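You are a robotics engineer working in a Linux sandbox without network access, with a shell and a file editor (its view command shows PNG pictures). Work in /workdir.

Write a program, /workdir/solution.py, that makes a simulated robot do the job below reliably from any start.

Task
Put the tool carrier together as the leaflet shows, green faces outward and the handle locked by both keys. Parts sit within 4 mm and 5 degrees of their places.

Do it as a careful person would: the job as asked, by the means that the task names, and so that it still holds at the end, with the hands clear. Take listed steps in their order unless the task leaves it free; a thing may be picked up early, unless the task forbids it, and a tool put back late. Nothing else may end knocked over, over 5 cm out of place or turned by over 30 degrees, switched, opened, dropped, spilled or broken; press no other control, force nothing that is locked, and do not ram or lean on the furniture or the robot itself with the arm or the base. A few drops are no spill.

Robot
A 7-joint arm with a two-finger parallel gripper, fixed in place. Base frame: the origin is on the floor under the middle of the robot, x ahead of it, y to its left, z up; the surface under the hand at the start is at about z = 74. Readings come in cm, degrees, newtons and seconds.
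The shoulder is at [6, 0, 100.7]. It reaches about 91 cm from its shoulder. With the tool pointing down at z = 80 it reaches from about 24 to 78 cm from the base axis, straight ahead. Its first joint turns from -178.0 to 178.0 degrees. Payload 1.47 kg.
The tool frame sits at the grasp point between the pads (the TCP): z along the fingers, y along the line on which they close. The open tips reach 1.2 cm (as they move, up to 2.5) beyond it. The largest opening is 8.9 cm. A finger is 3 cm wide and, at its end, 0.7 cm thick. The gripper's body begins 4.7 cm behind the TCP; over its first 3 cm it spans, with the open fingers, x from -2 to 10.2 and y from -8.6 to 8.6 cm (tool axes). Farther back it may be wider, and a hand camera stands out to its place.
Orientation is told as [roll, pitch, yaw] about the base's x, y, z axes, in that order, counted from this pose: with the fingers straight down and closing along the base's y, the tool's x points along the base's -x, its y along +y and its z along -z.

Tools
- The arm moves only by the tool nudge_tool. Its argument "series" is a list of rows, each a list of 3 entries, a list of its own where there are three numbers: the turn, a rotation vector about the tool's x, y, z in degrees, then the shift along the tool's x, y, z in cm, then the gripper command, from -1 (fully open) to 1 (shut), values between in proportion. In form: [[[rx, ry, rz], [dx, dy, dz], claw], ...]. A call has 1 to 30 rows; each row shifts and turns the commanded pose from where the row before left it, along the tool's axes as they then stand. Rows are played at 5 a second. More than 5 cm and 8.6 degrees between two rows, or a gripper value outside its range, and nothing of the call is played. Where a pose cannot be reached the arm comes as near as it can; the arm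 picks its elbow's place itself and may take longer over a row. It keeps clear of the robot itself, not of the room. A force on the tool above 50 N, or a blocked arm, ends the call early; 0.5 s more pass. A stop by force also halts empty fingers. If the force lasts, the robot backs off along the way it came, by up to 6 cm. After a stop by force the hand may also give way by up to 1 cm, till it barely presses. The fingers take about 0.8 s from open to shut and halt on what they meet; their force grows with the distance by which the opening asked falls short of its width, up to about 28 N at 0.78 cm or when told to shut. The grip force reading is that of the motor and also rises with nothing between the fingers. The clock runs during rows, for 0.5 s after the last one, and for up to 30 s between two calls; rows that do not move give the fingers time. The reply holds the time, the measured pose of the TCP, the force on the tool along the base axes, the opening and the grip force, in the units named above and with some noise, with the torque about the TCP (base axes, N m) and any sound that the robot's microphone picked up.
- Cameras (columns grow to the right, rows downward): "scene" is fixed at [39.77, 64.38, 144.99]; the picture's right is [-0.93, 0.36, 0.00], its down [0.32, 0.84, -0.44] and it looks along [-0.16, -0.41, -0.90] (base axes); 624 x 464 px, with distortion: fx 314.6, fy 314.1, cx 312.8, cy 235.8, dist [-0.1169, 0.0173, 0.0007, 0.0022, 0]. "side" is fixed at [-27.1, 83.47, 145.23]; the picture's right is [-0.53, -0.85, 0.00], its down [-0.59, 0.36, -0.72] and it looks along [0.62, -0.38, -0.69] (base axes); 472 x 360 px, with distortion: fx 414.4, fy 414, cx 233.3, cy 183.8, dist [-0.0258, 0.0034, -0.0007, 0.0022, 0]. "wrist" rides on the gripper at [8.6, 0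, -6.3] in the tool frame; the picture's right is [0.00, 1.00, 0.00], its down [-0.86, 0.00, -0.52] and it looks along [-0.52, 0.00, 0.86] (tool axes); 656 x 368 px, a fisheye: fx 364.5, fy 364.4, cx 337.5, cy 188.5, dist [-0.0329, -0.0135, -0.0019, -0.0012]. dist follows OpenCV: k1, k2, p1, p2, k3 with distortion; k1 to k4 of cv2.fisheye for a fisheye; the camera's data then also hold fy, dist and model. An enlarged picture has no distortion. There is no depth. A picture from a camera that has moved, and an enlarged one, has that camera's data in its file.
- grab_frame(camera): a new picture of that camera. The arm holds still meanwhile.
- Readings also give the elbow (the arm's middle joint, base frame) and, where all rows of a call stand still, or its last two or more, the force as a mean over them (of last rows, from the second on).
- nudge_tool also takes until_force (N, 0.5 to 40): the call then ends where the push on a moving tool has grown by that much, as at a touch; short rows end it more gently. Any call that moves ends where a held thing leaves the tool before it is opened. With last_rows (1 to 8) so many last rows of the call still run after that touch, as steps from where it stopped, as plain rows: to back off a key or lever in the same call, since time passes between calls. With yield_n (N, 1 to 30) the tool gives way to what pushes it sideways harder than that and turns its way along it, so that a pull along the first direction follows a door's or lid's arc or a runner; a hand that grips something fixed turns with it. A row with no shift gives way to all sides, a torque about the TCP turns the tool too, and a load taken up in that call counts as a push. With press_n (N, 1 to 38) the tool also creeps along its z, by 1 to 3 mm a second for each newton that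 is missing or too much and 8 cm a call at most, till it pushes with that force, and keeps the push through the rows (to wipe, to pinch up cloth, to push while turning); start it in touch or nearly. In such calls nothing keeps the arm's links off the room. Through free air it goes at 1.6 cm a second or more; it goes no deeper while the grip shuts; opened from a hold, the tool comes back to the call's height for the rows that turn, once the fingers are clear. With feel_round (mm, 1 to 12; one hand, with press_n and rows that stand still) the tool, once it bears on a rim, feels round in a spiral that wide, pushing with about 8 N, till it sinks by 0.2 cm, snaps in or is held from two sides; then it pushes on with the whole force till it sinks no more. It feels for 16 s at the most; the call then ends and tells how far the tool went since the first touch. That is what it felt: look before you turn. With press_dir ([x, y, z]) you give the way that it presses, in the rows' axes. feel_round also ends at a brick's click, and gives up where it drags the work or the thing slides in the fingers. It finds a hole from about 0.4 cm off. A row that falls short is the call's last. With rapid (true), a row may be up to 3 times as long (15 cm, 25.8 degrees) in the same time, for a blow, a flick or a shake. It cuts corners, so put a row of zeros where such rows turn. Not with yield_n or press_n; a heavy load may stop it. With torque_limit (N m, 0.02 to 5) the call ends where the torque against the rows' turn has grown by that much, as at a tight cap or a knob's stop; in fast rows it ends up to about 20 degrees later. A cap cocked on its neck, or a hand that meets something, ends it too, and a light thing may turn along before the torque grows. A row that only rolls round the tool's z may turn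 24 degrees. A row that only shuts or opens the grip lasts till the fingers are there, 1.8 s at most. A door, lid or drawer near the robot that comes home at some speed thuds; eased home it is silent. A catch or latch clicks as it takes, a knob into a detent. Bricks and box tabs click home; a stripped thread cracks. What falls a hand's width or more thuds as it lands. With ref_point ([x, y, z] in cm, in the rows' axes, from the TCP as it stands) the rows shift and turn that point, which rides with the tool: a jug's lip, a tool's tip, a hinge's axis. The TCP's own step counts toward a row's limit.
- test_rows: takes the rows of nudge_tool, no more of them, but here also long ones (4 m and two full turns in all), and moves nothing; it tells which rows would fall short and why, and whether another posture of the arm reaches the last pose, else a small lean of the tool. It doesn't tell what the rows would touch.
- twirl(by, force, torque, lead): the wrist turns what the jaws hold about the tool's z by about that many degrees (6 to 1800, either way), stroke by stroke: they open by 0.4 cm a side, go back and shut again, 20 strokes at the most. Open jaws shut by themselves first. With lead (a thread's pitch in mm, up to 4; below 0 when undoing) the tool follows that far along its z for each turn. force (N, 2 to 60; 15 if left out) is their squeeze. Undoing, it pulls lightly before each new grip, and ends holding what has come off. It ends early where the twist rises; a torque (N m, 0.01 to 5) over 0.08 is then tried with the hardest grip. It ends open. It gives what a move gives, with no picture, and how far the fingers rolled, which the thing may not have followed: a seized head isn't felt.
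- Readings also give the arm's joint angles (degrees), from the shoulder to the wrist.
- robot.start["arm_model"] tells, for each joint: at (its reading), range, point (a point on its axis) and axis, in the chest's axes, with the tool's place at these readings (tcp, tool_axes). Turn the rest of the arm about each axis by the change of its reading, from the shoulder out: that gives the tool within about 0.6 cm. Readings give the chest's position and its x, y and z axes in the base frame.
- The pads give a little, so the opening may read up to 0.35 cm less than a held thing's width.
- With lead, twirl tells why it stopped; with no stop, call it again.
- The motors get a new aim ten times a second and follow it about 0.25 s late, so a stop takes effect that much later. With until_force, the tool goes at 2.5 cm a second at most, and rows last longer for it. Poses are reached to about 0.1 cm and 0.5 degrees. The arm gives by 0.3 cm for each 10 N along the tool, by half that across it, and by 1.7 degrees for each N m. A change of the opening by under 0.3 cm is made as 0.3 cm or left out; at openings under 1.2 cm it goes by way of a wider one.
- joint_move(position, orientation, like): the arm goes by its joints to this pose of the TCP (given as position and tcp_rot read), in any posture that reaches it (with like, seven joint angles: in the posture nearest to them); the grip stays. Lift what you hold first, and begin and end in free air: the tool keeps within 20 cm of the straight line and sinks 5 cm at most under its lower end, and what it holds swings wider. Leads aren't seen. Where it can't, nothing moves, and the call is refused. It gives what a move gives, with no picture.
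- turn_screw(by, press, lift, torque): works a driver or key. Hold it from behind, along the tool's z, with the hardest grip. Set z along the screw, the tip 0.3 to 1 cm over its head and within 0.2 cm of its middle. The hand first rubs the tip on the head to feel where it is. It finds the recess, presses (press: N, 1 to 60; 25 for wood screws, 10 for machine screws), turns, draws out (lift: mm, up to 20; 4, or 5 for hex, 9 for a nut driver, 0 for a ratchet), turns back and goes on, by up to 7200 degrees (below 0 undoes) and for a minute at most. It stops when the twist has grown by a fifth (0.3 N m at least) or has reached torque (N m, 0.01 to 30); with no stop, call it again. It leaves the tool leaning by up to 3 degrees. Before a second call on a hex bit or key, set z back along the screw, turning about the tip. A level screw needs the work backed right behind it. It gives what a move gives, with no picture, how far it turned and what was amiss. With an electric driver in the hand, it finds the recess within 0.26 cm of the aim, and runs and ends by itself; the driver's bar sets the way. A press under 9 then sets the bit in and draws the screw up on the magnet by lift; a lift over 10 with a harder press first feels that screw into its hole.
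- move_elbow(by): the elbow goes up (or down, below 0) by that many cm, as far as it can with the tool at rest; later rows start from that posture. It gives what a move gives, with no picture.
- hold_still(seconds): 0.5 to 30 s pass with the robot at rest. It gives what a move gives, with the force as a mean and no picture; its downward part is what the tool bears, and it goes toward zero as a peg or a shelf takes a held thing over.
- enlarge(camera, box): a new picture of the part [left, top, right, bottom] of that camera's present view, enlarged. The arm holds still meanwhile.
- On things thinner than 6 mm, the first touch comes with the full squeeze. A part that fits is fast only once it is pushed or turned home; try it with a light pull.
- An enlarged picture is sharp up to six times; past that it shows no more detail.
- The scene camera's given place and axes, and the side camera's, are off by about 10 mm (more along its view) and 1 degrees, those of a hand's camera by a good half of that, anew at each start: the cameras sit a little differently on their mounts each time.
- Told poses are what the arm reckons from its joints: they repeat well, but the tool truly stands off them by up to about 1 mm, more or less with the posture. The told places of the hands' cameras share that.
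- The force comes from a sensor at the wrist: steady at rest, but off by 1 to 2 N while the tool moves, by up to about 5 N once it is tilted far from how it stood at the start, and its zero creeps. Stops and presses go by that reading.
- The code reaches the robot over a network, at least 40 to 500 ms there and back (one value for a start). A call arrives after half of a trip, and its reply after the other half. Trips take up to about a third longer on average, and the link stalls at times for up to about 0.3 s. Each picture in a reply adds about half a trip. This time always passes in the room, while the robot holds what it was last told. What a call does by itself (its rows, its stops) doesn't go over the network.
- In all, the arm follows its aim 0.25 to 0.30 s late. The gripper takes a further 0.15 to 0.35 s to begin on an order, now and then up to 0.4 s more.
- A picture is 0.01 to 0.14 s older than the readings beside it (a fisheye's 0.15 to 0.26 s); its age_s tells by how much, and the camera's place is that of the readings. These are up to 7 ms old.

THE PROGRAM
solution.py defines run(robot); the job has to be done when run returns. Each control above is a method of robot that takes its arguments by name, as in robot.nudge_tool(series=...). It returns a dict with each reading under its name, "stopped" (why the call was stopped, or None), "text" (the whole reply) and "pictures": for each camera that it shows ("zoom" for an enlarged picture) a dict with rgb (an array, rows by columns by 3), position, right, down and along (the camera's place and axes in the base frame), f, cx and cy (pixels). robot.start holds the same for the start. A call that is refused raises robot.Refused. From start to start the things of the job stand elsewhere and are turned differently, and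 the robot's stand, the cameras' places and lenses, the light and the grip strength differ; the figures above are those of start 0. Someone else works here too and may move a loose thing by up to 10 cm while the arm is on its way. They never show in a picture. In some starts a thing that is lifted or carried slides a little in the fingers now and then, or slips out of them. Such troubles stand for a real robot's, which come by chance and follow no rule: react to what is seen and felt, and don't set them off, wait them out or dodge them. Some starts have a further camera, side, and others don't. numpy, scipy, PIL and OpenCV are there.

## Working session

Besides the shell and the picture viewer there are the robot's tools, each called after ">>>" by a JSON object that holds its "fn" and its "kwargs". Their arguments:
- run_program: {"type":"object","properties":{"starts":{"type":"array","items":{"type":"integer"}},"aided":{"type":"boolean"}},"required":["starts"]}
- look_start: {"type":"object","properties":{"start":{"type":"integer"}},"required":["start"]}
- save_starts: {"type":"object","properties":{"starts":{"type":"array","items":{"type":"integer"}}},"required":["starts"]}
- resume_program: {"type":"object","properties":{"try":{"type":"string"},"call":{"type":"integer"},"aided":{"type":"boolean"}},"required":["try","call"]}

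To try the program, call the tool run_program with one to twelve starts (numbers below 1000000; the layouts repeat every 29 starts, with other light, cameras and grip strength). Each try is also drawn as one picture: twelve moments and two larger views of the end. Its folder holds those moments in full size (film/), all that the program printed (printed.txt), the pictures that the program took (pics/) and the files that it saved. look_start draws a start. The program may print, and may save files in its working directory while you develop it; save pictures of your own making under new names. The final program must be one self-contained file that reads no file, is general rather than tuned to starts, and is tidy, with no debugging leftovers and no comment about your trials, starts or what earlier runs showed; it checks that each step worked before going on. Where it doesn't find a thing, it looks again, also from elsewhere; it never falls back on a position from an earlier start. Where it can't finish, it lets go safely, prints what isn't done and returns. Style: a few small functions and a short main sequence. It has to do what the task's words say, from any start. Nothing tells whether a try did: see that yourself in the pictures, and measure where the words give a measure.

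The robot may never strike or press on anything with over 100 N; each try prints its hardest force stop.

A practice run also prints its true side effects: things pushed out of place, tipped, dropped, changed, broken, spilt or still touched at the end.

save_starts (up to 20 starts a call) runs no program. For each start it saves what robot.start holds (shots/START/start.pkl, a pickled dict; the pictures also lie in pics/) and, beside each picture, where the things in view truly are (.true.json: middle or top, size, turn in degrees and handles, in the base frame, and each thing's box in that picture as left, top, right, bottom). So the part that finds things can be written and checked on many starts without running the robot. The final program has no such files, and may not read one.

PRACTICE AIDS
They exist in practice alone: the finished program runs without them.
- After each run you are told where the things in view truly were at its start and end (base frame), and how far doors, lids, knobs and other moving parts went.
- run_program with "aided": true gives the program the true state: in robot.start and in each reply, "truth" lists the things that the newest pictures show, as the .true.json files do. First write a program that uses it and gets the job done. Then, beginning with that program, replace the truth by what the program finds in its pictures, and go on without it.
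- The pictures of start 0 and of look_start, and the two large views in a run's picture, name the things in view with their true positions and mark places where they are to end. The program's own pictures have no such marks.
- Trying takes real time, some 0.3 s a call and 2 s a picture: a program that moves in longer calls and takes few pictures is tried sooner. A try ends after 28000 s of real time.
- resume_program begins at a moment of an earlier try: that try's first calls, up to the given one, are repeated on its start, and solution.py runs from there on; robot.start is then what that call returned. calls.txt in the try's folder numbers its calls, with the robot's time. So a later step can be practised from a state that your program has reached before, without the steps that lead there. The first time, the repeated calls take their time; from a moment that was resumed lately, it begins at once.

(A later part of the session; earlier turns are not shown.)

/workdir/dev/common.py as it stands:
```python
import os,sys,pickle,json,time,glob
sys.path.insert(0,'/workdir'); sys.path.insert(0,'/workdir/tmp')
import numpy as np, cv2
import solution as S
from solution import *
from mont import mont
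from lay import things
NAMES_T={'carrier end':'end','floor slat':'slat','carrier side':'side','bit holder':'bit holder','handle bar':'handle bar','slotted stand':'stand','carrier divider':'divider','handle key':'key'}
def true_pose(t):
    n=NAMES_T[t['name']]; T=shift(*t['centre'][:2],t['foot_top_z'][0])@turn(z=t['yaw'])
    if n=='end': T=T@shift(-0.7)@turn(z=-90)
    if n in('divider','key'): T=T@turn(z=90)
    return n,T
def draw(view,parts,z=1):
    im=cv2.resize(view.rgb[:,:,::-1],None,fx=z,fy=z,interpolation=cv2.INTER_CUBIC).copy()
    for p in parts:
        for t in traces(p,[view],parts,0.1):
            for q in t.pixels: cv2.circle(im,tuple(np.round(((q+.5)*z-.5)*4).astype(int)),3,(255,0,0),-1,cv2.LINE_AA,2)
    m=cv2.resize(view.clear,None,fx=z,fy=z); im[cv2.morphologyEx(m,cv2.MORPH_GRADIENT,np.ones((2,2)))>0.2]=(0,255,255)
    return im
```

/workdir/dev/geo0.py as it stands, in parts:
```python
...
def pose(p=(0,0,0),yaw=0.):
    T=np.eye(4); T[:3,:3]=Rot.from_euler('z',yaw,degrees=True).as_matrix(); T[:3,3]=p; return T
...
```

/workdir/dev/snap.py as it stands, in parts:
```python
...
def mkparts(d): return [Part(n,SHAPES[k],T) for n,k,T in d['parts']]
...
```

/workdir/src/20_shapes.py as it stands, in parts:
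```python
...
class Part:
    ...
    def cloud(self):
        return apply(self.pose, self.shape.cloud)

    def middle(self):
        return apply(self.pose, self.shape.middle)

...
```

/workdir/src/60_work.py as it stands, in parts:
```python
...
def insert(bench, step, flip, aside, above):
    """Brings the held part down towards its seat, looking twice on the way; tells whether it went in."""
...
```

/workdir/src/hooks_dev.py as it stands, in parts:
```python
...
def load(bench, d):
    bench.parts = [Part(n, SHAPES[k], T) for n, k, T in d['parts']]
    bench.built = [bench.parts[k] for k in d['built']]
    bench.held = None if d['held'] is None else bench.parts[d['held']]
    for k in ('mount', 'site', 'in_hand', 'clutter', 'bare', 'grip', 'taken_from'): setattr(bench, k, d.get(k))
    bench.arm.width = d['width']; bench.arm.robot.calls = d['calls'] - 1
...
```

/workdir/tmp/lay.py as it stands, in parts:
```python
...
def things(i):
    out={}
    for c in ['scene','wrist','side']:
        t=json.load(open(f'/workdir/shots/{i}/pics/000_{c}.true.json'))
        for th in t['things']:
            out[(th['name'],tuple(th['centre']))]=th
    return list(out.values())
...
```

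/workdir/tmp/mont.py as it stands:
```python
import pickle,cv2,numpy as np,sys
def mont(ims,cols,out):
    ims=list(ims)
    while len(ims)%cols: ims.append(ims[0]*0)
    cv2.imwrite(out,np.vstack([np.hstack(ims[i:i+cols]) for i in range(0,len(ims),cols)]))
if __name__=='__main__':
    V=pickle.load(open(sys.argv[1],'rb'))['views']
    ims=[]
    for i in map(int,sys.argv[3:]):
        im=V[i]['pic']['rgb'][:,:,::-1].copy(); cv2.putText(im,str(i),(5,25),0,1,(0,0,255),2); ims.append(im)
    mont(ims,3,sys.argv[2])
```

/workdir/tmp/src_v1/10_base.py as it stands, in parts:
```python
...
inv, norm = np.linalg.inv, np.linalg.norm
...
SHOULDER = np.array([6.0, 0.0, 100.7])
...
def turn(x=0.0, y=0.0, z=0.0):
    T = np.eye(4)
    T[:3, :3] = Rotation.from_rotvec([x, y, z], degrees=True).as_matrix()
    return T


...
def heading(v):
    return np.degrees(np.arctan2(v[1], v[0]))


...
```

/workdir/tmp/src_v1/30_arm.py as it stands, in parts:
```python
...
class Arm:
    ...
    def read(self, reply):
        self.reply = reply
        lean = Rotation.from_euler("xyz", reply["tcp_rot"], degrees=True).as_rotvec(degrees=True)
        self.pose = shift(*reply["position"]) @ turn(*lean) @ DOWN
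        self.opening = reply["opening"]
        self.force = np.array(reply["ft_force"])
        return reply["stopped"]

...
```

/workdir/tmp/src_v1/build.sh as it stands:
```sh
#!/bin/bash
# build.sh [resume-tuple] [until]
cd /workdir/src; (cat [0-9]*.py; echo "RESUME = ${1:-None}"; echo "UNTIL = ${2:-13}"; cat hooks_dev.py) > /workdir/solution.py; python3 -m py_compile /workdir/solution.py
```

View /workdir/runs/026_start1/film.png

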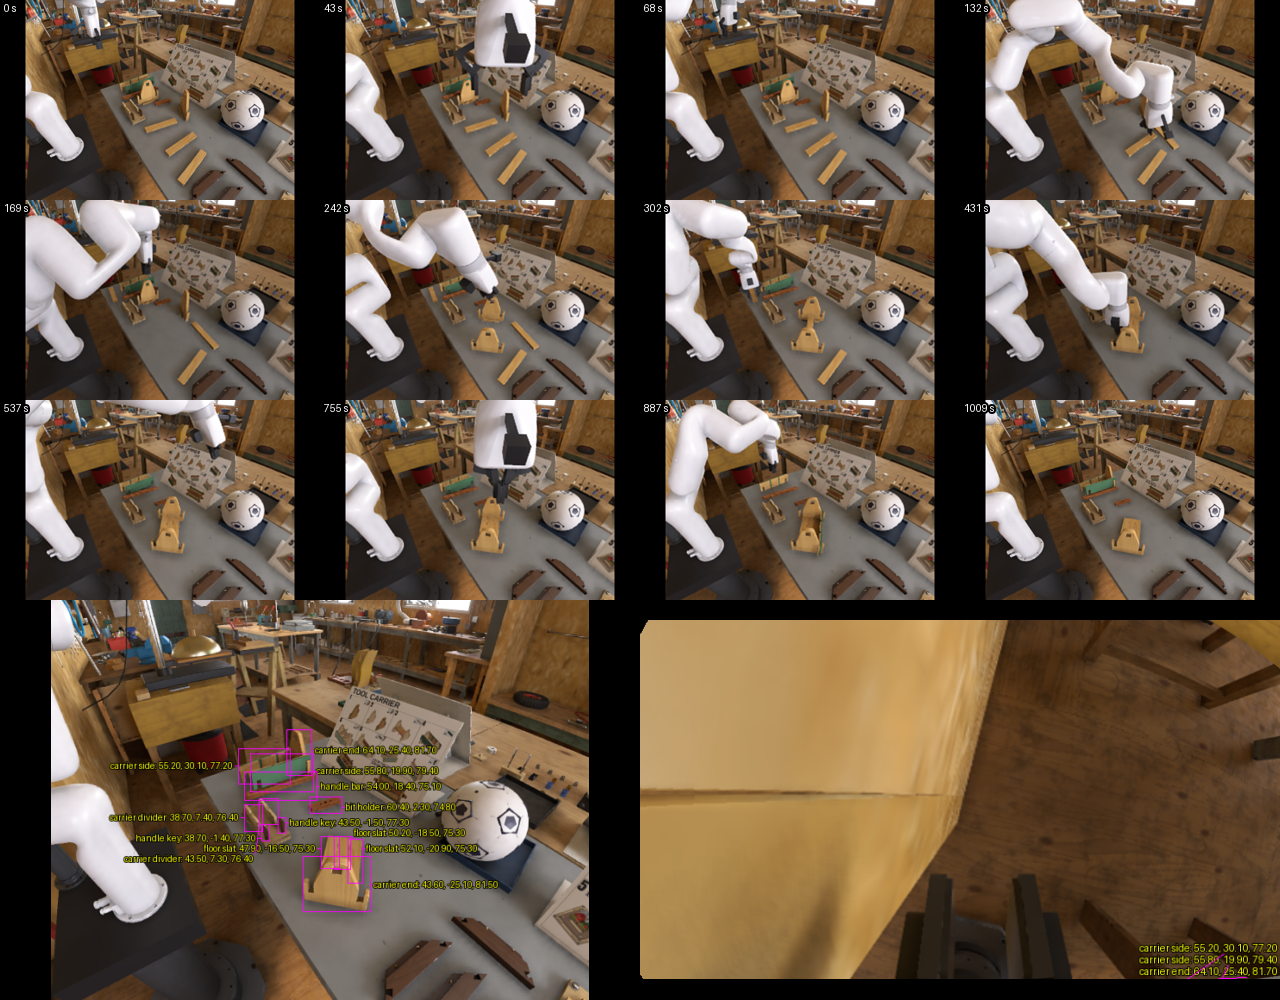

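```bash
cd /workdir/dev; cat > held_set.py <<'E'
from snap import *
def held_cases(runs):
    """first measures after each pick, before any contact: (run,k,d,nominal in_hand)"""
    for run in runs:
        L=open(f'/workdir/runs/{run}/log.txt').read().split('\n'); nominal=None; touched=False
        for l in L:
            if l.startswith('  grip'): nominal=None; touched=False
            if 'STOP' in l or l.startswith('  wriggle') or l.startswith('  slide'): touched=True
            if l.startswith('  measure') and not touched:
                k=int(l.split('#')[1]); d=pickle.load(open(f'/workdir/runs/{run}/snap{k:03d}.pkl','rb'))
                if nominal is None: nominal=d['pre']['in_hand']
                yield run,k,d,nominal
def truth_err(d,part):
    t=min(d['truth'],key=lambda t:norm(part.middle()-t['centre'])); c=part.cloud(); R=turn(z=heading(part.pose[:,0]))[:3,:3]
    e=(t['centre']-part.middle())@R; return e,np.ptp(t['foot_top_z'])-np.ptp(c[:,2])
if __name__=='__main__':
    last=None
    for run,k,d,nom in held_cases(sys.argv[1:]):
        p=mkparts(d)[d['held']]; p.pose=d['pre']['tool']@nom; e,h=truth_err(d,p)
        if run!=last: print('\n'+run,end=': '); last=run
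        print('%d %s %.1f %.1f %.1f%s;'%(k,p.name[:4],e[0],e[2],h,'*' if max(abs(e[0]),abs(e[2]),abs(h))>0.22 else ''),end=' ')
E
python3 held_set.py 026_start{1,3,4,6,7,8} | sed 's/-0\.0/0/g; s/0\.0/0/g'; python3 - <<'E'
import sys; sys.path.insert(0,'/workdir/dev')
from common import *
for s in range(29):
    T=[t for t in things(s) if t['name'] in NAMES_T]
    b=[heading(np.array(t['centre'])-SHOULDER) for t in T]; r=[norm((np.array(t['centre'])-SHOULDER)[:2]) for t in T]
    print(s,'%d..%d r%d..%d'%(min(b),max(b),min(r),max(r)),end='; ')
E
```

```text
026_start1: 2 slat -0.1 0 0; 4 slat 0 0 0; 6 end 0 0 0; 9 end 0 0 0.1; 12 slat 0.1 0 0.1; 13 slat 0.1 0 0; 16 slat 0.1 -0.5 1.5*; 17 slat 0.1 -0.4 1.5*; 20 slat 0 -0.4 1.3*; 21 slat 0.2 1.1 5.6*; 35 side 0.1 0 0; 36 side 0 0 0.1; 39 side 0 -0.1 0; 40 side 0 0 0; 
026_start3: 2 end 0.2 0 0.1; 5 end 0 0 0.1; 8 slat 0 0 -0.1; 9 slat 0 0 -0.1; 12 slat 0 0 0; 13 slat 0.1 1.0 4.4*; 16 slat -0.1 0 0.1; 17 slat 0 0 0; 21 side 0 0 0; 22 side 0.1 0 0; 25 side -0.1 -0.1 0.1; 26 side 0 0 0; 29 divi 0 0 0; 30 divi 0 0 -0.1; 33 divi 0 0 0; 34 divi 0 0 0.1; 37 bit  0.1 0 0; 38 bit  0 0 0; 41 hand -0.1 0.1 0.1; 55 key -0.1 0 0; 56 key -0.1 0 0; 64 key -0.1 0 0; 65 key -0.1 0 0; 73 key -0.1 -0.1 0; 74 key -0.1 0.1 0.1; 82 key -0.1 0.1 0.1; 83 key -0.1 0 0; 91 key -0.1 0 0; 92 key -0.2 0 0; 
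026_start4: 2 slat 0 0 0; 4 end -0.2 0 0; 7 end 0.1 0 0; 10 slat 0 0 0; 11 slat 0 0 0; 14 slat 0 0 0; 15 slat 0 0 0; 18 slat 0 0.1 0; 19 slat 0 0.1 0; 23 side 0 0 0; 24 side 0 0 0; 27 side 0 -0.1 0.1; 28 side 0 -0.1 0.1; 
026_start6: 2 slat -0.1 0 0; 4 end 0 0 0.1; 7 end 0 0 0.1; 10 slat 0.1 0 0; 11 slat 0.1 0 0; 14 slat 0 0 0; 15 slat 0 0 0; 18 slat -0.1 0 0; 19 slat -0.1 0 0; 
026_start7: 2 slat -0.1 0 0; 4 slat 0 0 0.1; 6 end 0 0 0; 9 end 0 0 0; 12 slat -0.1 0 -0.1; 13 slat -0.1 0 0; 16 slat 0 0 0; 17 slat 0 0 0.1; 20 slat 0 0.1 0; 21 slat 0 0 0; 
026_start8: 2 slat -0.1 0 0; 4 slat 0 0.1 0; 6 end 0.2 0 0; 11 end 0.1 0 0; 14 slat 0 -0.1 0; 15 slat 0 0 0; 18 slat 0.1 0 0.1; 19 slat 0.1 0 0; 22 slat -0.1 0 0.1; 23 slat -0.1 0 0; 27 side -0.2 0 0; 28 side -0.1 -0.1 0; 33 side 0.1 -0.1 0; 34 side 0.1 -0.1 0.1; 37 divi 0 0 0; 38 divi 0 -0.1 0; 41 divi 0 0 0; 42 divi -0.1 0 0.1; 0 21..81 r46..77; 1 -42..31 r32..59; 2 -33..51 r28..58; 3 -46..40 r31..58; 4 -24..49 r33..68; 5 9..85 r35..67; 6 -40..47 r31..66; 7 14..89 r42..66; 8 21..87 r42..76; 9 15..89 r40..71; 10 -44..39 r28..66; 11 33..91 r42..73; 12 11..83 r42..70; 13 -28..46 r29..64; 14 10..80 r40..68; 15 13..79 r43..74; 16 27..82 r45..80; 17 20..82 r42..77; 18 11..81 r38..70; 19 18..83 r39..72; 20 14..78 r42..70; 21 -19..50 r35..67; 22 -31..45 r26..65; 23 24..90 r37..77; 24 27..85 r36..80; 25 8..76 r39..67; 26 16..84 r36..70; 27 15..86 r38..66; 28 14..84 r48..73; 
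```

```bash
cd /workdir; ls; wc -l src/*; cat src/build.sh; cat src/10_base.py src/15_note.py src/20_shapes.py
```

```text
__pycache__
dev
pics
runs
shots
solution.py
src
start0
tmp
   76 src/10_base.py
    8 src/15_note.py
  164 src/20_shapes.py
  114 src/30_arm.py
  427 src/40_see.py
  189 src/50_plan.py
  483 src/60_work.py
    6 src/NOTES.md
    3 src/build.sh
   26 src/hooks_bar.py
   70 src/hooks_dev.py
   18 src/hooks_elbow.py
   17 src/hooks_hand.py
   21 src/hooks_ramp.py
   17 src/hooks_survey.py
 1639 total
#!/bin/bash
# build.sh [resume-tuple] [until] [max troubles]
cd /workdir/src; (cat [0-9]*.py; echo "RESUME = ${1:-None}"; echo "UNTIL = ${2:-13}"; echo "MAX_TROUBLES = ${3:-5}"; cat hooks_dev.py) > /workdir/solution.py; python3 -m py_compile /workdir/solution.py
"""Puts the wooden tool carrier together in the order of its leaflet.

Lengths are in cm, angles in degrees, and a pose is a 4 x 4 matrix in the base frame.
"""
from contextlib import suppress
from functools import lru_cache
from itertools import combinations, permutations, product

import cv2
import numpy as np
from scipy import fft, ndimage
from scipy.optimize import least_squares
from scipy.spatial import ConvexHull, cKDTree
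from scipy.spatial.transform import Rotation

inv, norm = np.linalg.inv, np.linalg.norm

TABLE = 74.0
SHOULDER = np.array([6.0, 0.0, 100.7])
FULL_OPEN = 8.88
DOWN = np.diag([-1.0, 1.0, -1.0, 1.0])
CAMERA = np.array([[0, -0.8561, -0.5168, 8.635], [1, 0, 0, 0], [0, -0.5168, 0.8561, -6.32], [0, 0, 0, 1]])


class Trouble(Exception):
    """A step did not work."""


# ---------------------------------------------------------------- poses

def shift(x=0.0, y=0.0, z=0.0):
    T = np.eye(4)
    T[:3, 3] = x, y, z
    return T


def turn(x=0.0, y=0.0, z=0.0):
    T = np.eye(4)
    T[:3, :3] = Rotation.from_rotvec([x, y, z], degrees=True).as_matrix()
    return T


def twist(v):
    return shift(*v[:3]) @ turn(*v[3:])


def untwist(T):
    return np.r_[T[:3, 3], Rotation.from_matrix(T[:3, :3]).as_rotvec(degrees=True)]


def apply(T, points):
    return points @ T[:3, :3].T + T[:3, 3]


def unit(v):
    return v / (norm(v, axis=-1, keepdims=True) + 1e-12)


def wrap(angle):
    return (angle + 180) % 360 - 180


def heading(v):
    return np.degrees(np.arctan2(v[1], v[0]))


def gap(A, B):
    """Distance and angle between two poses."""
    v = untwist(inv(A) @ B)
    return norm(v[:3]), norm(v[3:])


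def around(bearing, radius, z):
    return shift(*SHOULDER[:2], z) @ turn(z=bearing) @ shift(radius)


LOG = []


def note(*a):
    LOG.append(" ".join(np.array2string(x, precision=2, suppress_small=True) if isinstance(x, np.ndarray) else
                        "%.2f" % x if isinstance(x, (float, np.floating)) else str(x) for x in a).replace("np.float64", ""))


# ---------------------------------------------------------------- shapes

WOOD, GREEN, RED, ANY = range(4)


def slab(profile, y0, y1):
    """Corners of a convex (x, z) profile drawn out along y."""
    return np.array([(x, y, z) for x, z in profile for y in (y0, y1)], float)


def block(x0, x1, y0, y1, z0, z1):
    return slab(product((x0, x1), (z0, z1)), y0, y1)


def pair(corners):
    return [corners, corners * [-1, 1, 1]]


def even(half):
    return half + [(-x, z) for x, z in half]


class Solid:
    """A body of convex pieces, each with a colour."""

    def __init__(self, *groups):
        self.pieces = [p for _, pieces in groups for p in pieces]
        self.colours = [colour for colour, pieces in groups for _ in pieces]
        self.planes = [np.unique(ConvexHull(p).equations.round(6) + 0.0, axis=0) for p in self.pieces]
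        self.corners = np.vstack(self.pieces)
        self.size = np.ptp(self.corners, axis=0)
        self.middle = (self.corners.min(0) + self.corners.max(0)) / 2
        self.firsts = np.cumsum([0] + [len(p) for p in self.planes[:-1]])
        self.all_planes = np.vstack(self.planes)

    def distances(self, points):
        """How far each point lies outside each piece."""
        return np.maximum.reduceat(points @ self.all_planes[:, :3].T + self.all_planes[:, 3], self.firsts, axis=1)

    def hides(self, points, eye):
        """Which points the body hides from the eye."""
        height = points @ self.all_planes[:, :3].T + self.all_planes[:, 3] + 0.02
        slope = (eye - points) @ self.all_planes[:, :3].T + 1e-12
        enter = np.maximum.reduceat(np.where(slope < 0, -height / slope, 0), self.firsts, axis=1)
        leave = np.minimum.reduceat(np.where(slope > 0, -height / slope, 1), self.firsts, axis=1)
        return (np.maximum(enter, 0) < np.minimum(leave, 1)).any(1)


class Shape(Solid):
    """A solid with points along its edges (to see it by) and on its skin (to keep clear of it)."""

    def __init__(self, *groups, bevel=0.06):
        super().__init__(*groups)
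        self.bevel = bevel
        self.edges = np.vstack([self.edge_points(k) for k in range(len(self.pieces))])
        skins = [self.skin_points(k) for k in range(len(self.pieces))]
        self.skin = np.vstack(skins)
        self.skin_colours = np.repeat(self.colours, [len(s) for s in skins])
        self.cloud = np.vstack([self.corners, self.edges[::10, 0], self.skin[:, 0]])

    def edge_points(self, k):
        """Rows of point, direction and the two face normals; seams within one colour are left out."""
        corners, planes, rows = self.pieces[k], self.planes[k], []
        on = abs(corners @ planes[:, :3].T + planes[:, 3]) < 1e-3
        for i, j in combinations(range(len(planes)), 2):
            ends = corners[on[:, i] & on[:, j]]
            if len(ends) == 2 and norm(ends[1] - ends[0]) > 0.38:
                length, way = norm(ends[1] - ends[0]), unit(ends[1] - ends[0])
                for s in np.linspace(0.12, length - 0.12, int(7 + 12 * length ** 0.75)):
                    rows.append([ends[0] + s * way, way, planes[i, :3], planes[j, :3]])
        rows = np.array(rows)
        real = np.ones(len(rows), bool)
        for a, b in ((rows[:, 2], rows[:, 3]), (rows[:, 3], rows[:, 2])):
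            beyond = rows[:, 0] + 0.04 * unit(b - a * (a * b).sum(1, keepdims=True)) - 0.02 * a
            real &= self.distances(beyond)[:, np.equal(self.colours, self.colours[k])].min(1) > 0
        return rows[real]

    def skin_points(self, k):
        """Rows of point and normal."""
        corners, rows = self.pieces[k], []
        spans = zip(corners.min(0), corners.max(0))
        grid = np.array(list(product(*[np.linspace(a + 0.2, b - 0.2, int(1.5 + b - a)) for a, b in spans])))
        for plane in self.planes[k]:
            points = grid - (grid @ plane[:3] + plane[3])[:, None] * plane[:3]
            points = points[np.unique(np.round(points / 0.8), axis=0, return_index=True)[1]]
            bare = self.distances(points + 0.05 * plane[:3]).min(1) > 0
            rows += [[p, plane[:3]] for p in points[bare & (self.distances(points)[:, k] < 1e-3)]]
        return np.array(rows).reshape(-1, 2, 3)


def side_layer(y0, y1, middle):
    return (middle + pair(block(8.57, 10.03, y0, y1, 3.2, 6.4))
            + pair(slab([(10.03, 0), (11.4, 0), (11.4, 6), (11, 6.4), (10.03, 6.4)], y0, y1)))


# Every part stands on z = 0, is longest along x and is gripped across y.
END = Shape((WOOD, [block(-6.8, 6.8, -0.7, 0.7, 0, 3.2), block(-4.55, 4.55, 0.7, 2.1, 0, 1.2),
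                    slab(even([(4.6, 3.2), (4.6, 6.4), (4.3, 7.85), (3.11, 11.5)]), -0.7, 0.7),
                    slab(even([(2.26, 14.1), (2.19, 14.3), (1.45, 15)]), -0.7, 0.7)]
             + pair(slab([(1.1, 11.5), (3.11, 11.5), (2.26, 14.1), (1.1, 14.1)], -0.7, 0.7))
             + pair(slab([(5.87, 3.2), (6.8, 3.2), (6.8, 6.2), (6.6, 6.4), (6.07, 6.4), (5.87, 6.2)], -0.7, 0.7))),
            bevel=0.08)
SLAT = Shape((WOOD, [block(-8.54, 8.54, -1.5, 1.5, 0, 1.4)]))
SIDE = Shape((GREEN, side_layer(-0.6, 0.2, [block(-8.57, 8.57, -0.6, 0.2, 0, 6.4)])),
             (WOOD, side_layer(0.2, 0.6, [slab(even([(2.97, 0), (2.97, 6.23), (2.8, 6.4)]), 0.2, 0.6)]
                               + pair(slab([(3.83, 0), (3.83, 6.23), (4, 6.4), (8.57, 6.4), (8.57, 0)], 0.2, 0.6)))),
             bevel=0.04)
DIVIDER = Shape((WOOD, [block(-5, 5, -0.4, 0.4, 0, 3.2)]
                 + pair(slab([(1.24, 3.2), (1.24, 3.65), (1.39, 3.8), (5, 3.8), (5, 3.2)], -0.4, 0.4))), bevel=0.04)
HOLDER = Shape((RED, [block(-5, 5, -1.2, 1.2, 0.6, 1.6), block(-2.95, 2.95, -1.2, 1.2, 0, 0.6)]
                + pair(block(3.86, 5, -1.2, 1.2, 0, 0.6))), bevel=0.04)
CHEEK = slab([(0.43, 0), (0.43, 2.08), (0.55, 2.2), (0.9, 2.2), (0.9, 0)], 9.8, 11.1)[:, [1, 0, 2]]
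BAR = Shape((RED, [slab(even([(10.03, 0), (10.03, 2.08), (9.91, 2.2)]), -0.9, 0.9)] + pair(CHEEK) + pair(CHEEK * [1, -1, 1])
             + pair(np.vstack([slab([(10.89, 0), (10.89, 2.08), (11.01, 2.2), (12, 2.2), (12, 0)], -0.9, 0.9),
                               block(12, 12.8, -0.65, 0.65, 0.25, 1.95)[4:]]))), bevel=0.1)
KEY = Shape((ANY, [np.vstack([block(-1.2, 1.2, -0.3, 0.3, 3.3, 5.5), block(-1.1, 1.1, -0.4, 0.4, 3.3, 5.5),
                              block(-1.1, 1.1, -0.3, 0.3, 3.2, 5.6)]),
                   np.vstack([block(-0.4, 0.4, -0.4, 0.4, 0.6, 3.2), slab([(-0.22, 0), (0.22, 0)], -0.22, 0.22)])]), bevel=0)
STAND = Shape((WOOD, [block(-8.4, 8.4, -3.8, 3.8, 0, 1.9)]), bevel=0.04)
IN_STAND = [(shape, shift(x, y, 0.5)) for shape, x in ((DIVIDER, -2.4), (KEY, 6.4)) for y in (-2.4, 2.4)]
FULL_STAND = Shape((WOOD, STAND.pieces), *[(s.colours[0], [apply(T, p) for p in s.pieces]) for s, T in IN_STAND])
LOPSIDED = END, SIDE, FULL_STAND
KIT = {SIDE: 2, END: 2, STAND: 1, SLAT: 3, BAR: 1, HOLDER: 1, DIVIDER: 2, KEY: 2}
NAMES = {END: "end", SLAT: "slat", SIDE: "side", DIVIDER: "divider", HOLDER: "bit holder", BAR: "handle bar", KEY: "key",
         STAND: "stand", FULL_STAND: "stand"}


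def tip_depth(width):
    """How far the finger tips stand out beyond the TCP."""
    return np.sqrt(5.5 ** 2 - (width / 2 - 0.83) ** 2) - 2.97


@lru_cache(None)
def gripper(width):
    """The hand in the tool's axes: fingers, knuckles, body, wrist and camera."""
    y, z = width / 2, tip_depth(width)
    knuckle = y + 5.25 - 0.13 * width
    finger = [block(-1.55, 1.55, y, y + 0.7, z - 1.2, z), block(-1.55, 1.55, y, y + 1.5, z - 4.4, z - 0.85),
              np.vstack([block(-1.55, 1.55, y + 0.3, y + 1.7, z - 6, z - 4), block(-1.55, 1.55, y, y + 3.2, -6, z - 5.9)]),
              block(-0.65, 0.65, y + 2, knuckle, -7.5, z - 6.2 - 0.12 * width)]
    body = [np.vstack([block(-2.5, 2.5, -5.1, 5.1, -6, -4.7), block(-3.75, 3.75, -4.6, 4.6, -15, -14)]),
            block(-3.8, 3.8, -5.2, 5.2, -30, -15), block(-5.6, -3, -1.6, 1.6, -12, -8.3),
            slab([(7.2, -7.7), (8.5, -9.8), (10.75, -8.55), (9.5, -6.5)], -1.25, 1.25),
            slab([(3, -12.7), (3, -11.4), (8, -8.6), (8, -9.5)], -0.5, 0.5)]
    return Solid((ANY, finger + [p * [1, -1, 1] for p in finger] + body))


class Part:
    def __init__(self, name, shape, pose):
        self.name, self.shape, self.pose = name, shape, pose

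    def cloud(self):
        return apply(self.pose, self.shape.cloud)

    def middle(self):
        return apply(self.pose, self.shape.middle)

    def point(self, x=0.0, y=0.0, z=0.0):
        return apply(self.pose, np.array([x, y, z]))

    def at(self, pose):
        return Part(self.name, self.shape, pose)
```

```bash
cd /workdir; cat src/30_arm.py src/50_plan.py
```

```text
# ---------------------------------------------------------------- the arm

def wrist_joint(tool):
    """Where the joint before the last lies: behind the hand and towards the shoulder."""
    axis = tool[:3, 2]
    behind = tool[:3, 3] - 24.7 * axis
    return behind + 7.6 * unit(np.cross(axis, np.cross(SHOULDER - behind, axis)))


def spare_reach(tool):
    """How much farther the arm could stretch, or fold, with the tool at this pose."""
    wrist = wrist_joint(tool) - SHOULDER
    return min(64.9 - norm(wrist), norm(wrist[:2]) - 16, norm(tool[:2, 3] - SHOULDER[:2]) - 21)


def polar(tool):
    """Bearing, radius, height, roll of the last joint and lean of a tool pose."""
    offset = tool[:3, 3] - SHOULDER
    bearing = heading(offset)
    axis = (turn(z=-bearing) @ tool)[:3, 2]
    lean = unit(np.cross([0, 0, -1], axis)) * np.degrees(np.arccos(np.clip(-axis[2], -1, 1)))
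    roll = heading((turn(*-lean) @ turn(z=-bearing) @ tool)[:3, 0])
    return np.array([bearing, norm(offset[:2]), tool[2, 3], roll, *lean[:2]])


def unpolar(v):
    return around(*v[:3]) @ turn(*v[4:]) @ turn(z=v[3] + 180) @ DOWN


def aimed(spot, roll, pitch, height):
    """The tool pose at which the camera looks at a spot from this far above it."""
    tool = turn(z=heading(spot - SHOULDER) + roll + 180) @ DOWN @ turn(y=pitch)
    camera = tool @ CAMERA
    return shift(*(spot - camera[:3, 3] + camera[:3, 2] * height / camera[2, 2])) @ tool


def line(start, goal, step=3.5):
    """Poses on the straight way to goal, a row apart."""
    distance, angle = gap(start, goal)
    n = max(1, int(np.ceil(max(distance / step, angle / min(8.0, 4 * step)))))
    v = untwist(inv(start) @ goal)
    return [start @ twist(v * k / n) for k in range(1, n + 1)]


def sweep(start, goal):
    """Poses on a straight way that turns the tool so that the last joint stays in its range."""
    a, b = polar(start), polar(goal)

    def between(t):
        offset = start[:3, 3] * (1 - t) + goal[:3, 3] * t - SHOULDER
        return unpolar([heading(offset), max(norm(offset[:2]), min(a[1], b[1], 42)), *(a + (b - a) * t)[2:]])

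    steps = np.array([gap(between(k / 8), between((k + 1) / 8)) for k in range(8)])
    n = max(1, int(np.ceil(8 * (steps / [4.0, 7.5]).max())))
    return [between(k / n) for k in range(1, n + 1)]


class Arm:
    """Plays poses as rows and keeps the latest readings."""

    def __init__(self, robot):
        self.robot = robot
        self.width = FULL_OPEN
        self.read(robot.start)
        self.aim = self.pose

    def read(self, reply):
        self.reply = reply
        lean = Rotation.from_euler("xyz", reply["tcp_rot"], degrees=True).as_rotvec(degrees=True)
        self.pose = shift(*reply["position"]) @ turn(*lean) @ DOWN
        self.opening = reply["opening"]
        self.force = np.array(reply["ft_force"])
        return reply["stopped"]

    def play(self, poses, width=None, rest=1, **guard):
        """Runs through the poses; gives the reason if the robot stopped early."""
        self.width = self.width if width is None else width
        claw = float(np.clip(1 - 2 * self.width / FULL_OPEN, -1, 1))
        poses = [self.aim] + list(poses)
        steps = [untwist(inv(a) @ b) for a, b in zip(poses, poses[1:])] + [np.zeros(6)] * rest
        rows = [[v[3:].tolist(), v[:3].tolist(), claw] for v in steps]
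        for k in range(0, len(rows), 30):
            stopped = self.read(self.robot.nudge_tool(series=rows[k:k + 30], **guard))
            if stopped:
                break
        # The motors leave out the very smallest steps; asking for these again would only make them hunt.
        way, spin = untwist(inv(self.pose) @ poses[-1]).reshape(2, 3)
        self.aim = self.pose @ shift(*unit(way) * min(norm(way) / 2, 0.04)) @ turn(*unit(spin) * min(norm(spin), 0.28))
        return stopped

    def go(self, goal, step=3.5, **options):
        stopped = self.play(line(self.pose, goal, step), **options)
        note("   go", untwist(inv(goal) @ self.pose), self.force, stopped and stopped[:60] or "")
        return stopped

    def jaws(self, width):
        self.play([], width)

    def raise_elbow(self):
        """Brings the elbow back to the top if it has drifted to one side. The hand must be well clear of things."""
        if abs(self.reply["joint angles"][2]) > 30:
            bearing, _, _, roll = polar(self.pose)[:4]
            with suppress(self.robot.Refused):
                self.read(self.robot.joint_move(position=self.reply["position"], orientation=self.reply["tcp_rot"],
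                                                like=[bearing, 20, 0, 90, 0, 70, -roll]))
                self.aim = self.pose
            note("   elbow", self.reply["joint angles"])

    def picture(self, width):
        """The middle of the wrist camera's view, this many pixels wide and free of distortion."""
        box = [337 - width // 2, 0, 337 + width // 2, 368]
        return self.robot.enlarge(camera="wrist", box=box)["pictures"]["zoom"]


# ---------------------------------------------------------------- planning

ROOM = 0.3
SAME, REVERSED = turn(), turn(z=180)

# The leaflet's steps: the part, and its place in the carrier's frame.
STEPS = ([("end", shift(9.3 * s) @ turn(z=90 * s)) for s in (-1, 1)]
         + [("slat", shift(0, y, 1.2)) for y in (0, -3.05, 3.05)]
         + [("side", shift(0, -5.235)), ("side", shift(0, 5.235) @ REVERSED)]
         + [("divider", shift(x, 0, 2.6) @ turn(z=90)) for x in (-3.4, 3.4)]
         + [("bit holder", shift(0, 0, 5.2)), ("handle bar", shift(0, 0, 11.7))]
         + [("key", shift(x, 0, 10.65) @ turn(z=90)) for x in (-10.46, 10.46)])

# Per shape: its thickness, the height of the finger tips on it, and the offsets and pitches to choose from.
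GRIPS = {END: (1.4, 11.0, [0], [0, 10, 20, 30, 40, -10, -20]),
         SLAT: (3.0, 0.3, [-4.65], [-11]),
         SIDE: (1.2, 3.6, [0, 1, -1, 5.5, -5.5], [10, 0, 20, 30, -10]),
         DIVIDER: (0.8, 1.65, [-2.0, -2.4, 2.0, 2.4], [25, 30, 35, -25, -30]),
         HOLDER: (2.4, 0.25, [-0.8, -0.5, -1.2], [10, 5, 15, 20]),
         BAR: (1.8, 0.25, [-11.5], [55, 50, 45, 40, 30, 20]),
         KEY: (0.8, 4.5, [0], [0, 8, -8])}
SLIDE = 23.6


def grips(shape, tips=None):
    """Rows of a cost and a tool pose in the part's frame."""
    width, low, offsets, pitches = GRIPS[shape]
    for offset, pitch, flip in product(offsets, pitches, (SAME, REVERSED)):
        height = (tips or low) + 1.55 * abs(np.sin(np.radians(pitch)))
        yield (0.02 * abs(offset - offsets[0]) + (0.05 if shape is BAR else 0.004) * abs(pitch - pitches[0]),
               shift(z=height) @ flip @ DOWN @ shift(offset) @ turn(y=pitch) @ shift(z=-tip_depth(width)))


def clearance(solid, pose, points):
    near = points[abs(points - apply(pose, solid.middle)).max(1) < solid.size.max() / 2 + 6]
    return solid.distances(apply(inv(pose), near)).min(initial=5.0)


def hand_room(tool, width, points):
    """How far the hand and the wrist stay from the points."""
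    wrist = norm(points - wrist_joint(tool), axis=1).min(initial=11.0) - 6
    return min(wrist, clearance(gripper(round(width, 1)), tool, points))


def strain(tool, width, points, wanted):
    """0 for a tool pose with all the room it wants; 10 or more for one that will not do."""
    spare = spare_reach(tool)
    if spare < 0.4 or abs(polar(tool)[3]) > 166:
        return 20.0
    room = hand_room(tool, width, points)
    return 10.0 * (room < 0.08) + max(0, 1 - room / wanted) + 0.3 * max(0, 1 - spare / 4)


def leaned(tool, angle):
    return tool @ shift(z=1) @ turn(x=angle) @ shift(z=-1)


def best_grip(part, place, points, tips=None):
    """The cost, grip, opening, lean and turn of the place that suit both ends of a move best."""
    width, options = GRIPS[part.shape][0], []
    for cost, grip in grips(part.shape, tips):
        leans = (0, 4, -4, 8, -8) if spare_reach(part.pose @ grip) < 1 else (0,)
        taking = min((strain(leaned(part.pose @ grip, lean), width + extra, points, 2.0) + 0.1 * (2 - extra)
                      + 0.05 * abs(lean), width + extra, lean) for extra in (2.0, 0.9) for lean in leans)
        for flip in (SAME,) if part.shape in LOPSIDED or taking[0] > 10 else (SAME, REVERSED):
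            putting = strain(place @ flip @ grip, width + 0.5, points, 0.7)
            if part.shape is BAR:
                start = place @ flip @ shift(SLIDE * np.sign(grip[0, 3])) @ grip
                putting += strain(start, width, points, 4.0)
            options.append((cost + taking[0] + putting, grip, *taking[1:], flip))
    return min(options, key=lambda option: option[0])


def within_reach(tool):
    """The pose, drawn towards the shoulder as far as the arm needs it."""
    inward = shift(*0.5 * unit((SHOULDER - tool[:3, 3]) * [1, 1, 0]))
    while spare_reach(tool) < 0.4 and polar(tool)[1] > 45:
        tool = inward @ tool
    return tool


def route(start, goal, width, points, held=None):
    """Legs that go up, round and down, as low as is safe."""
    options = []
    for rise in range(0, 30, 3):
        height = max(start[2, 3], goal[2, 3]) + rise
        a, b = (within_reach(shift(z=height - T[2, 3]) @ T) for T in (start, goal))
        legs = [line(start, a), sweep(a, b), line(b, goal)]
        room = min(hand_room(tool, width, points) for tool in legs[1])
        if held:
            room = min([room] + [clearance(held.shape, tool @ inv(start) @ held.pose, points) for tool in legs[1]])
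        options.append((min(room, 1.5) - 0.01 * rise, legs))
        if room > 1.5:
            break
    return max(options, key=lambda option: option[0])[1]


def distance_map(points):
    """How far each cell of the table lies from the nearest point."""
    cells = np.rint((points[:, :2] - GRID[0, 0]) / CELL).astype(int)
    free = np.ones(GRID.shape[:2], bool)
    free[tuple(cells[((cells >= 0) & (cells < free.shape)).all(1)].T)] = False
    return ndimage.distance_transform_edt(free) * CELL


def table_spots(length, width):
    """Poses all over the table in front of the arm, and the cells that a rectangle covers at each."""
    poses = np.array([around(bearing, radius, TABLE) @ turn(z=yaw) for radius in np.arange(32, 64, 1.5)
                      for bearing in np.arange(-50, 95, 85 / radius) for yaw in range(0, 180, 10)])
    area = np.array(list(product(np.linspace(-0.5, 0.5, 13) * length, np.linspace(-0.5, 0.5, 8) * width, [0], [1])))
    cells = np.rint(((poses[:, :2] @ area.T).transpose(0, 2, 1) - GRID[0, 0]) / CELL).astype(np.int16)
    return poses, (cells[..., 0], cells[..., 1])


def clouds(parts, *more):
    return np.vstack([part.cloud() for part in parts] + list(more))


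def end_order(site, parts, clutter):
    """The cost of the best way to stand the ends up at the site, which end goes first, and the site turned to suit."""
    options = []
    for ends, flip in product(permutations([p for p in parts if p.shape is END]), (SAME, REVERSED)):
        rest = [p for p in parts if p.shape is not END]
        first, second = (end.at(site @ flip @ place) for end, (_, place) in zip(ends, STEPS))
        cost = 10 * (clearance(END, first.pose, ends[1].cloud()) < 1)
        cost += best_grip(ends[0], first.pose, clouds(rest + [ends[1]], clutter))[0]
        cost += best_grip(ends[1], second.pose, clouds(rest + [first], clutter))[0]
        options.append((cost, ends[0], site @ flip))
    return min(options, key=lambda option: option[0])


def later_cost(site, parts, clutter):
    """How awkward the remaining parts are to fetch once the ends stand at the site."""
    ends = [Part("end", END, site @ place) for _, place in STEPS[:2]]
    cost = 0
    for part in parts:
        places = [place for name, place in STEPS if name == part.name]
        if places and part.shape is not END:
            others = [p for p in parts if p is not part and p.shape is not END and ORDER[p.name] >= ORDER[part.name]]
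            cost += min(best_grip(part, site @ place, clouds(ends + others, clutter))[0] for place in places[:1])
    return cost


ORDER = {name: k for k, (name, _) in enumerate(STEPS + [("stand", None)])}


def in_the_way(site, parts):
    """The parts that lie on the table where the carrier is to stand."""
    return [p for p in parts if p.shape in (SLAT, HOLDER, SIDE, BAR) and p.pose[2, 3] < TABLE + 0.4
            and (abs(apply(inv(site), p.cloud())[:, :2]) < [12.2, 7.6]).all(1).any()]


def choose_site(parts, clutter, bare):
    """Where to build: on bare table, with room round it and for the bar, and few parts to clear away."""
    poses, cells = table_spots(22.8, 13.6)
    fixed = distance_map(clouds([p for p in parts if p.shape not in (END, SLAT, HOLDER)]))[cells].min(1)
    edge = bare[cells].min(1)
    cost = 100.0 * (np.minimum(fixed, edge) < 1.2) + 2 * ramp(fixed, 6, 1) + 1.5 * ramp(edge, 5, 1)
    for part in parts:
        if part.shape in (SLAT, HOLDER):
            apart = distance_map(part.cloud())[cells].min(1)
            cost += np.where(apart < 1.2, 2.0, ramp(apart, 4, 1))
    outward = poses[:, :2, 3] - SHOULDER[:2]
    cost += 0.03 * abs(norm(outward, axis=1) - 48) + 4 * ramp(abs((unit(outward) * poses[:, :2, 0]).sum(1)), 0.4, 1)
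    options = []
    for k in np.argsort(cost)[:3000]:
        if len(options) > 7 or options and cost[k] + 5 > min(option[0] for option in options):
            break
        if all(gap(poses[k], option[1])[0] + gap(poses[k], option[1])[1] / 5 > 5 for option in options):
            left = [p for p in parts if p not in in_the_way(poses[k], parts)]
            options.append((cost[k] + later_cost(poses[k], left, clutter), poses[k], left))
            note("site", cost[k], options[-1][0], poses[k][:2, 3], heading(poses[k][:, 0]), len(parts) - len(left))
    ranked = [(total, *end_order(site, left, clutter)) for total, site, left in sorted(options, key=lambda o: o[0])[:3]]
    note("ends", [(round(r[0], 1), round(r[1], 1)) for r in ranked])
    return min(ranked, key=lambda r: r[0] + r[1])[2:]


def choose_parking(part, site, parts, clutter, bare):
    """A free spot for a part that is in the way."""
    poses, cells = table_spots(*part.shape.size[:2])
    others = [p for p in parts if p is not part]
    carrier = apply(site, np.array(list(product(range(-12, 13), range(-7, 8), range(0, 16, 3))), float))
    room = np.minimum(distance_map(clouds(others, carrier)), bare - 1)[cells].min(1)
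    cost = 10 * ramp(room, 5, 0) + 0.04 * norm(poses[:, :3, 3] - part.middle(), axis=1)
    points = clouds(others, clutter, carrier)
    return min(poses[np.argsort(cost)[:12]], key=lambda pose: min(
        strain(pose @ grip, GRIPS[part.shape][0] + 2, points, 2.0) for _, grip in grips(part.shape)))
```

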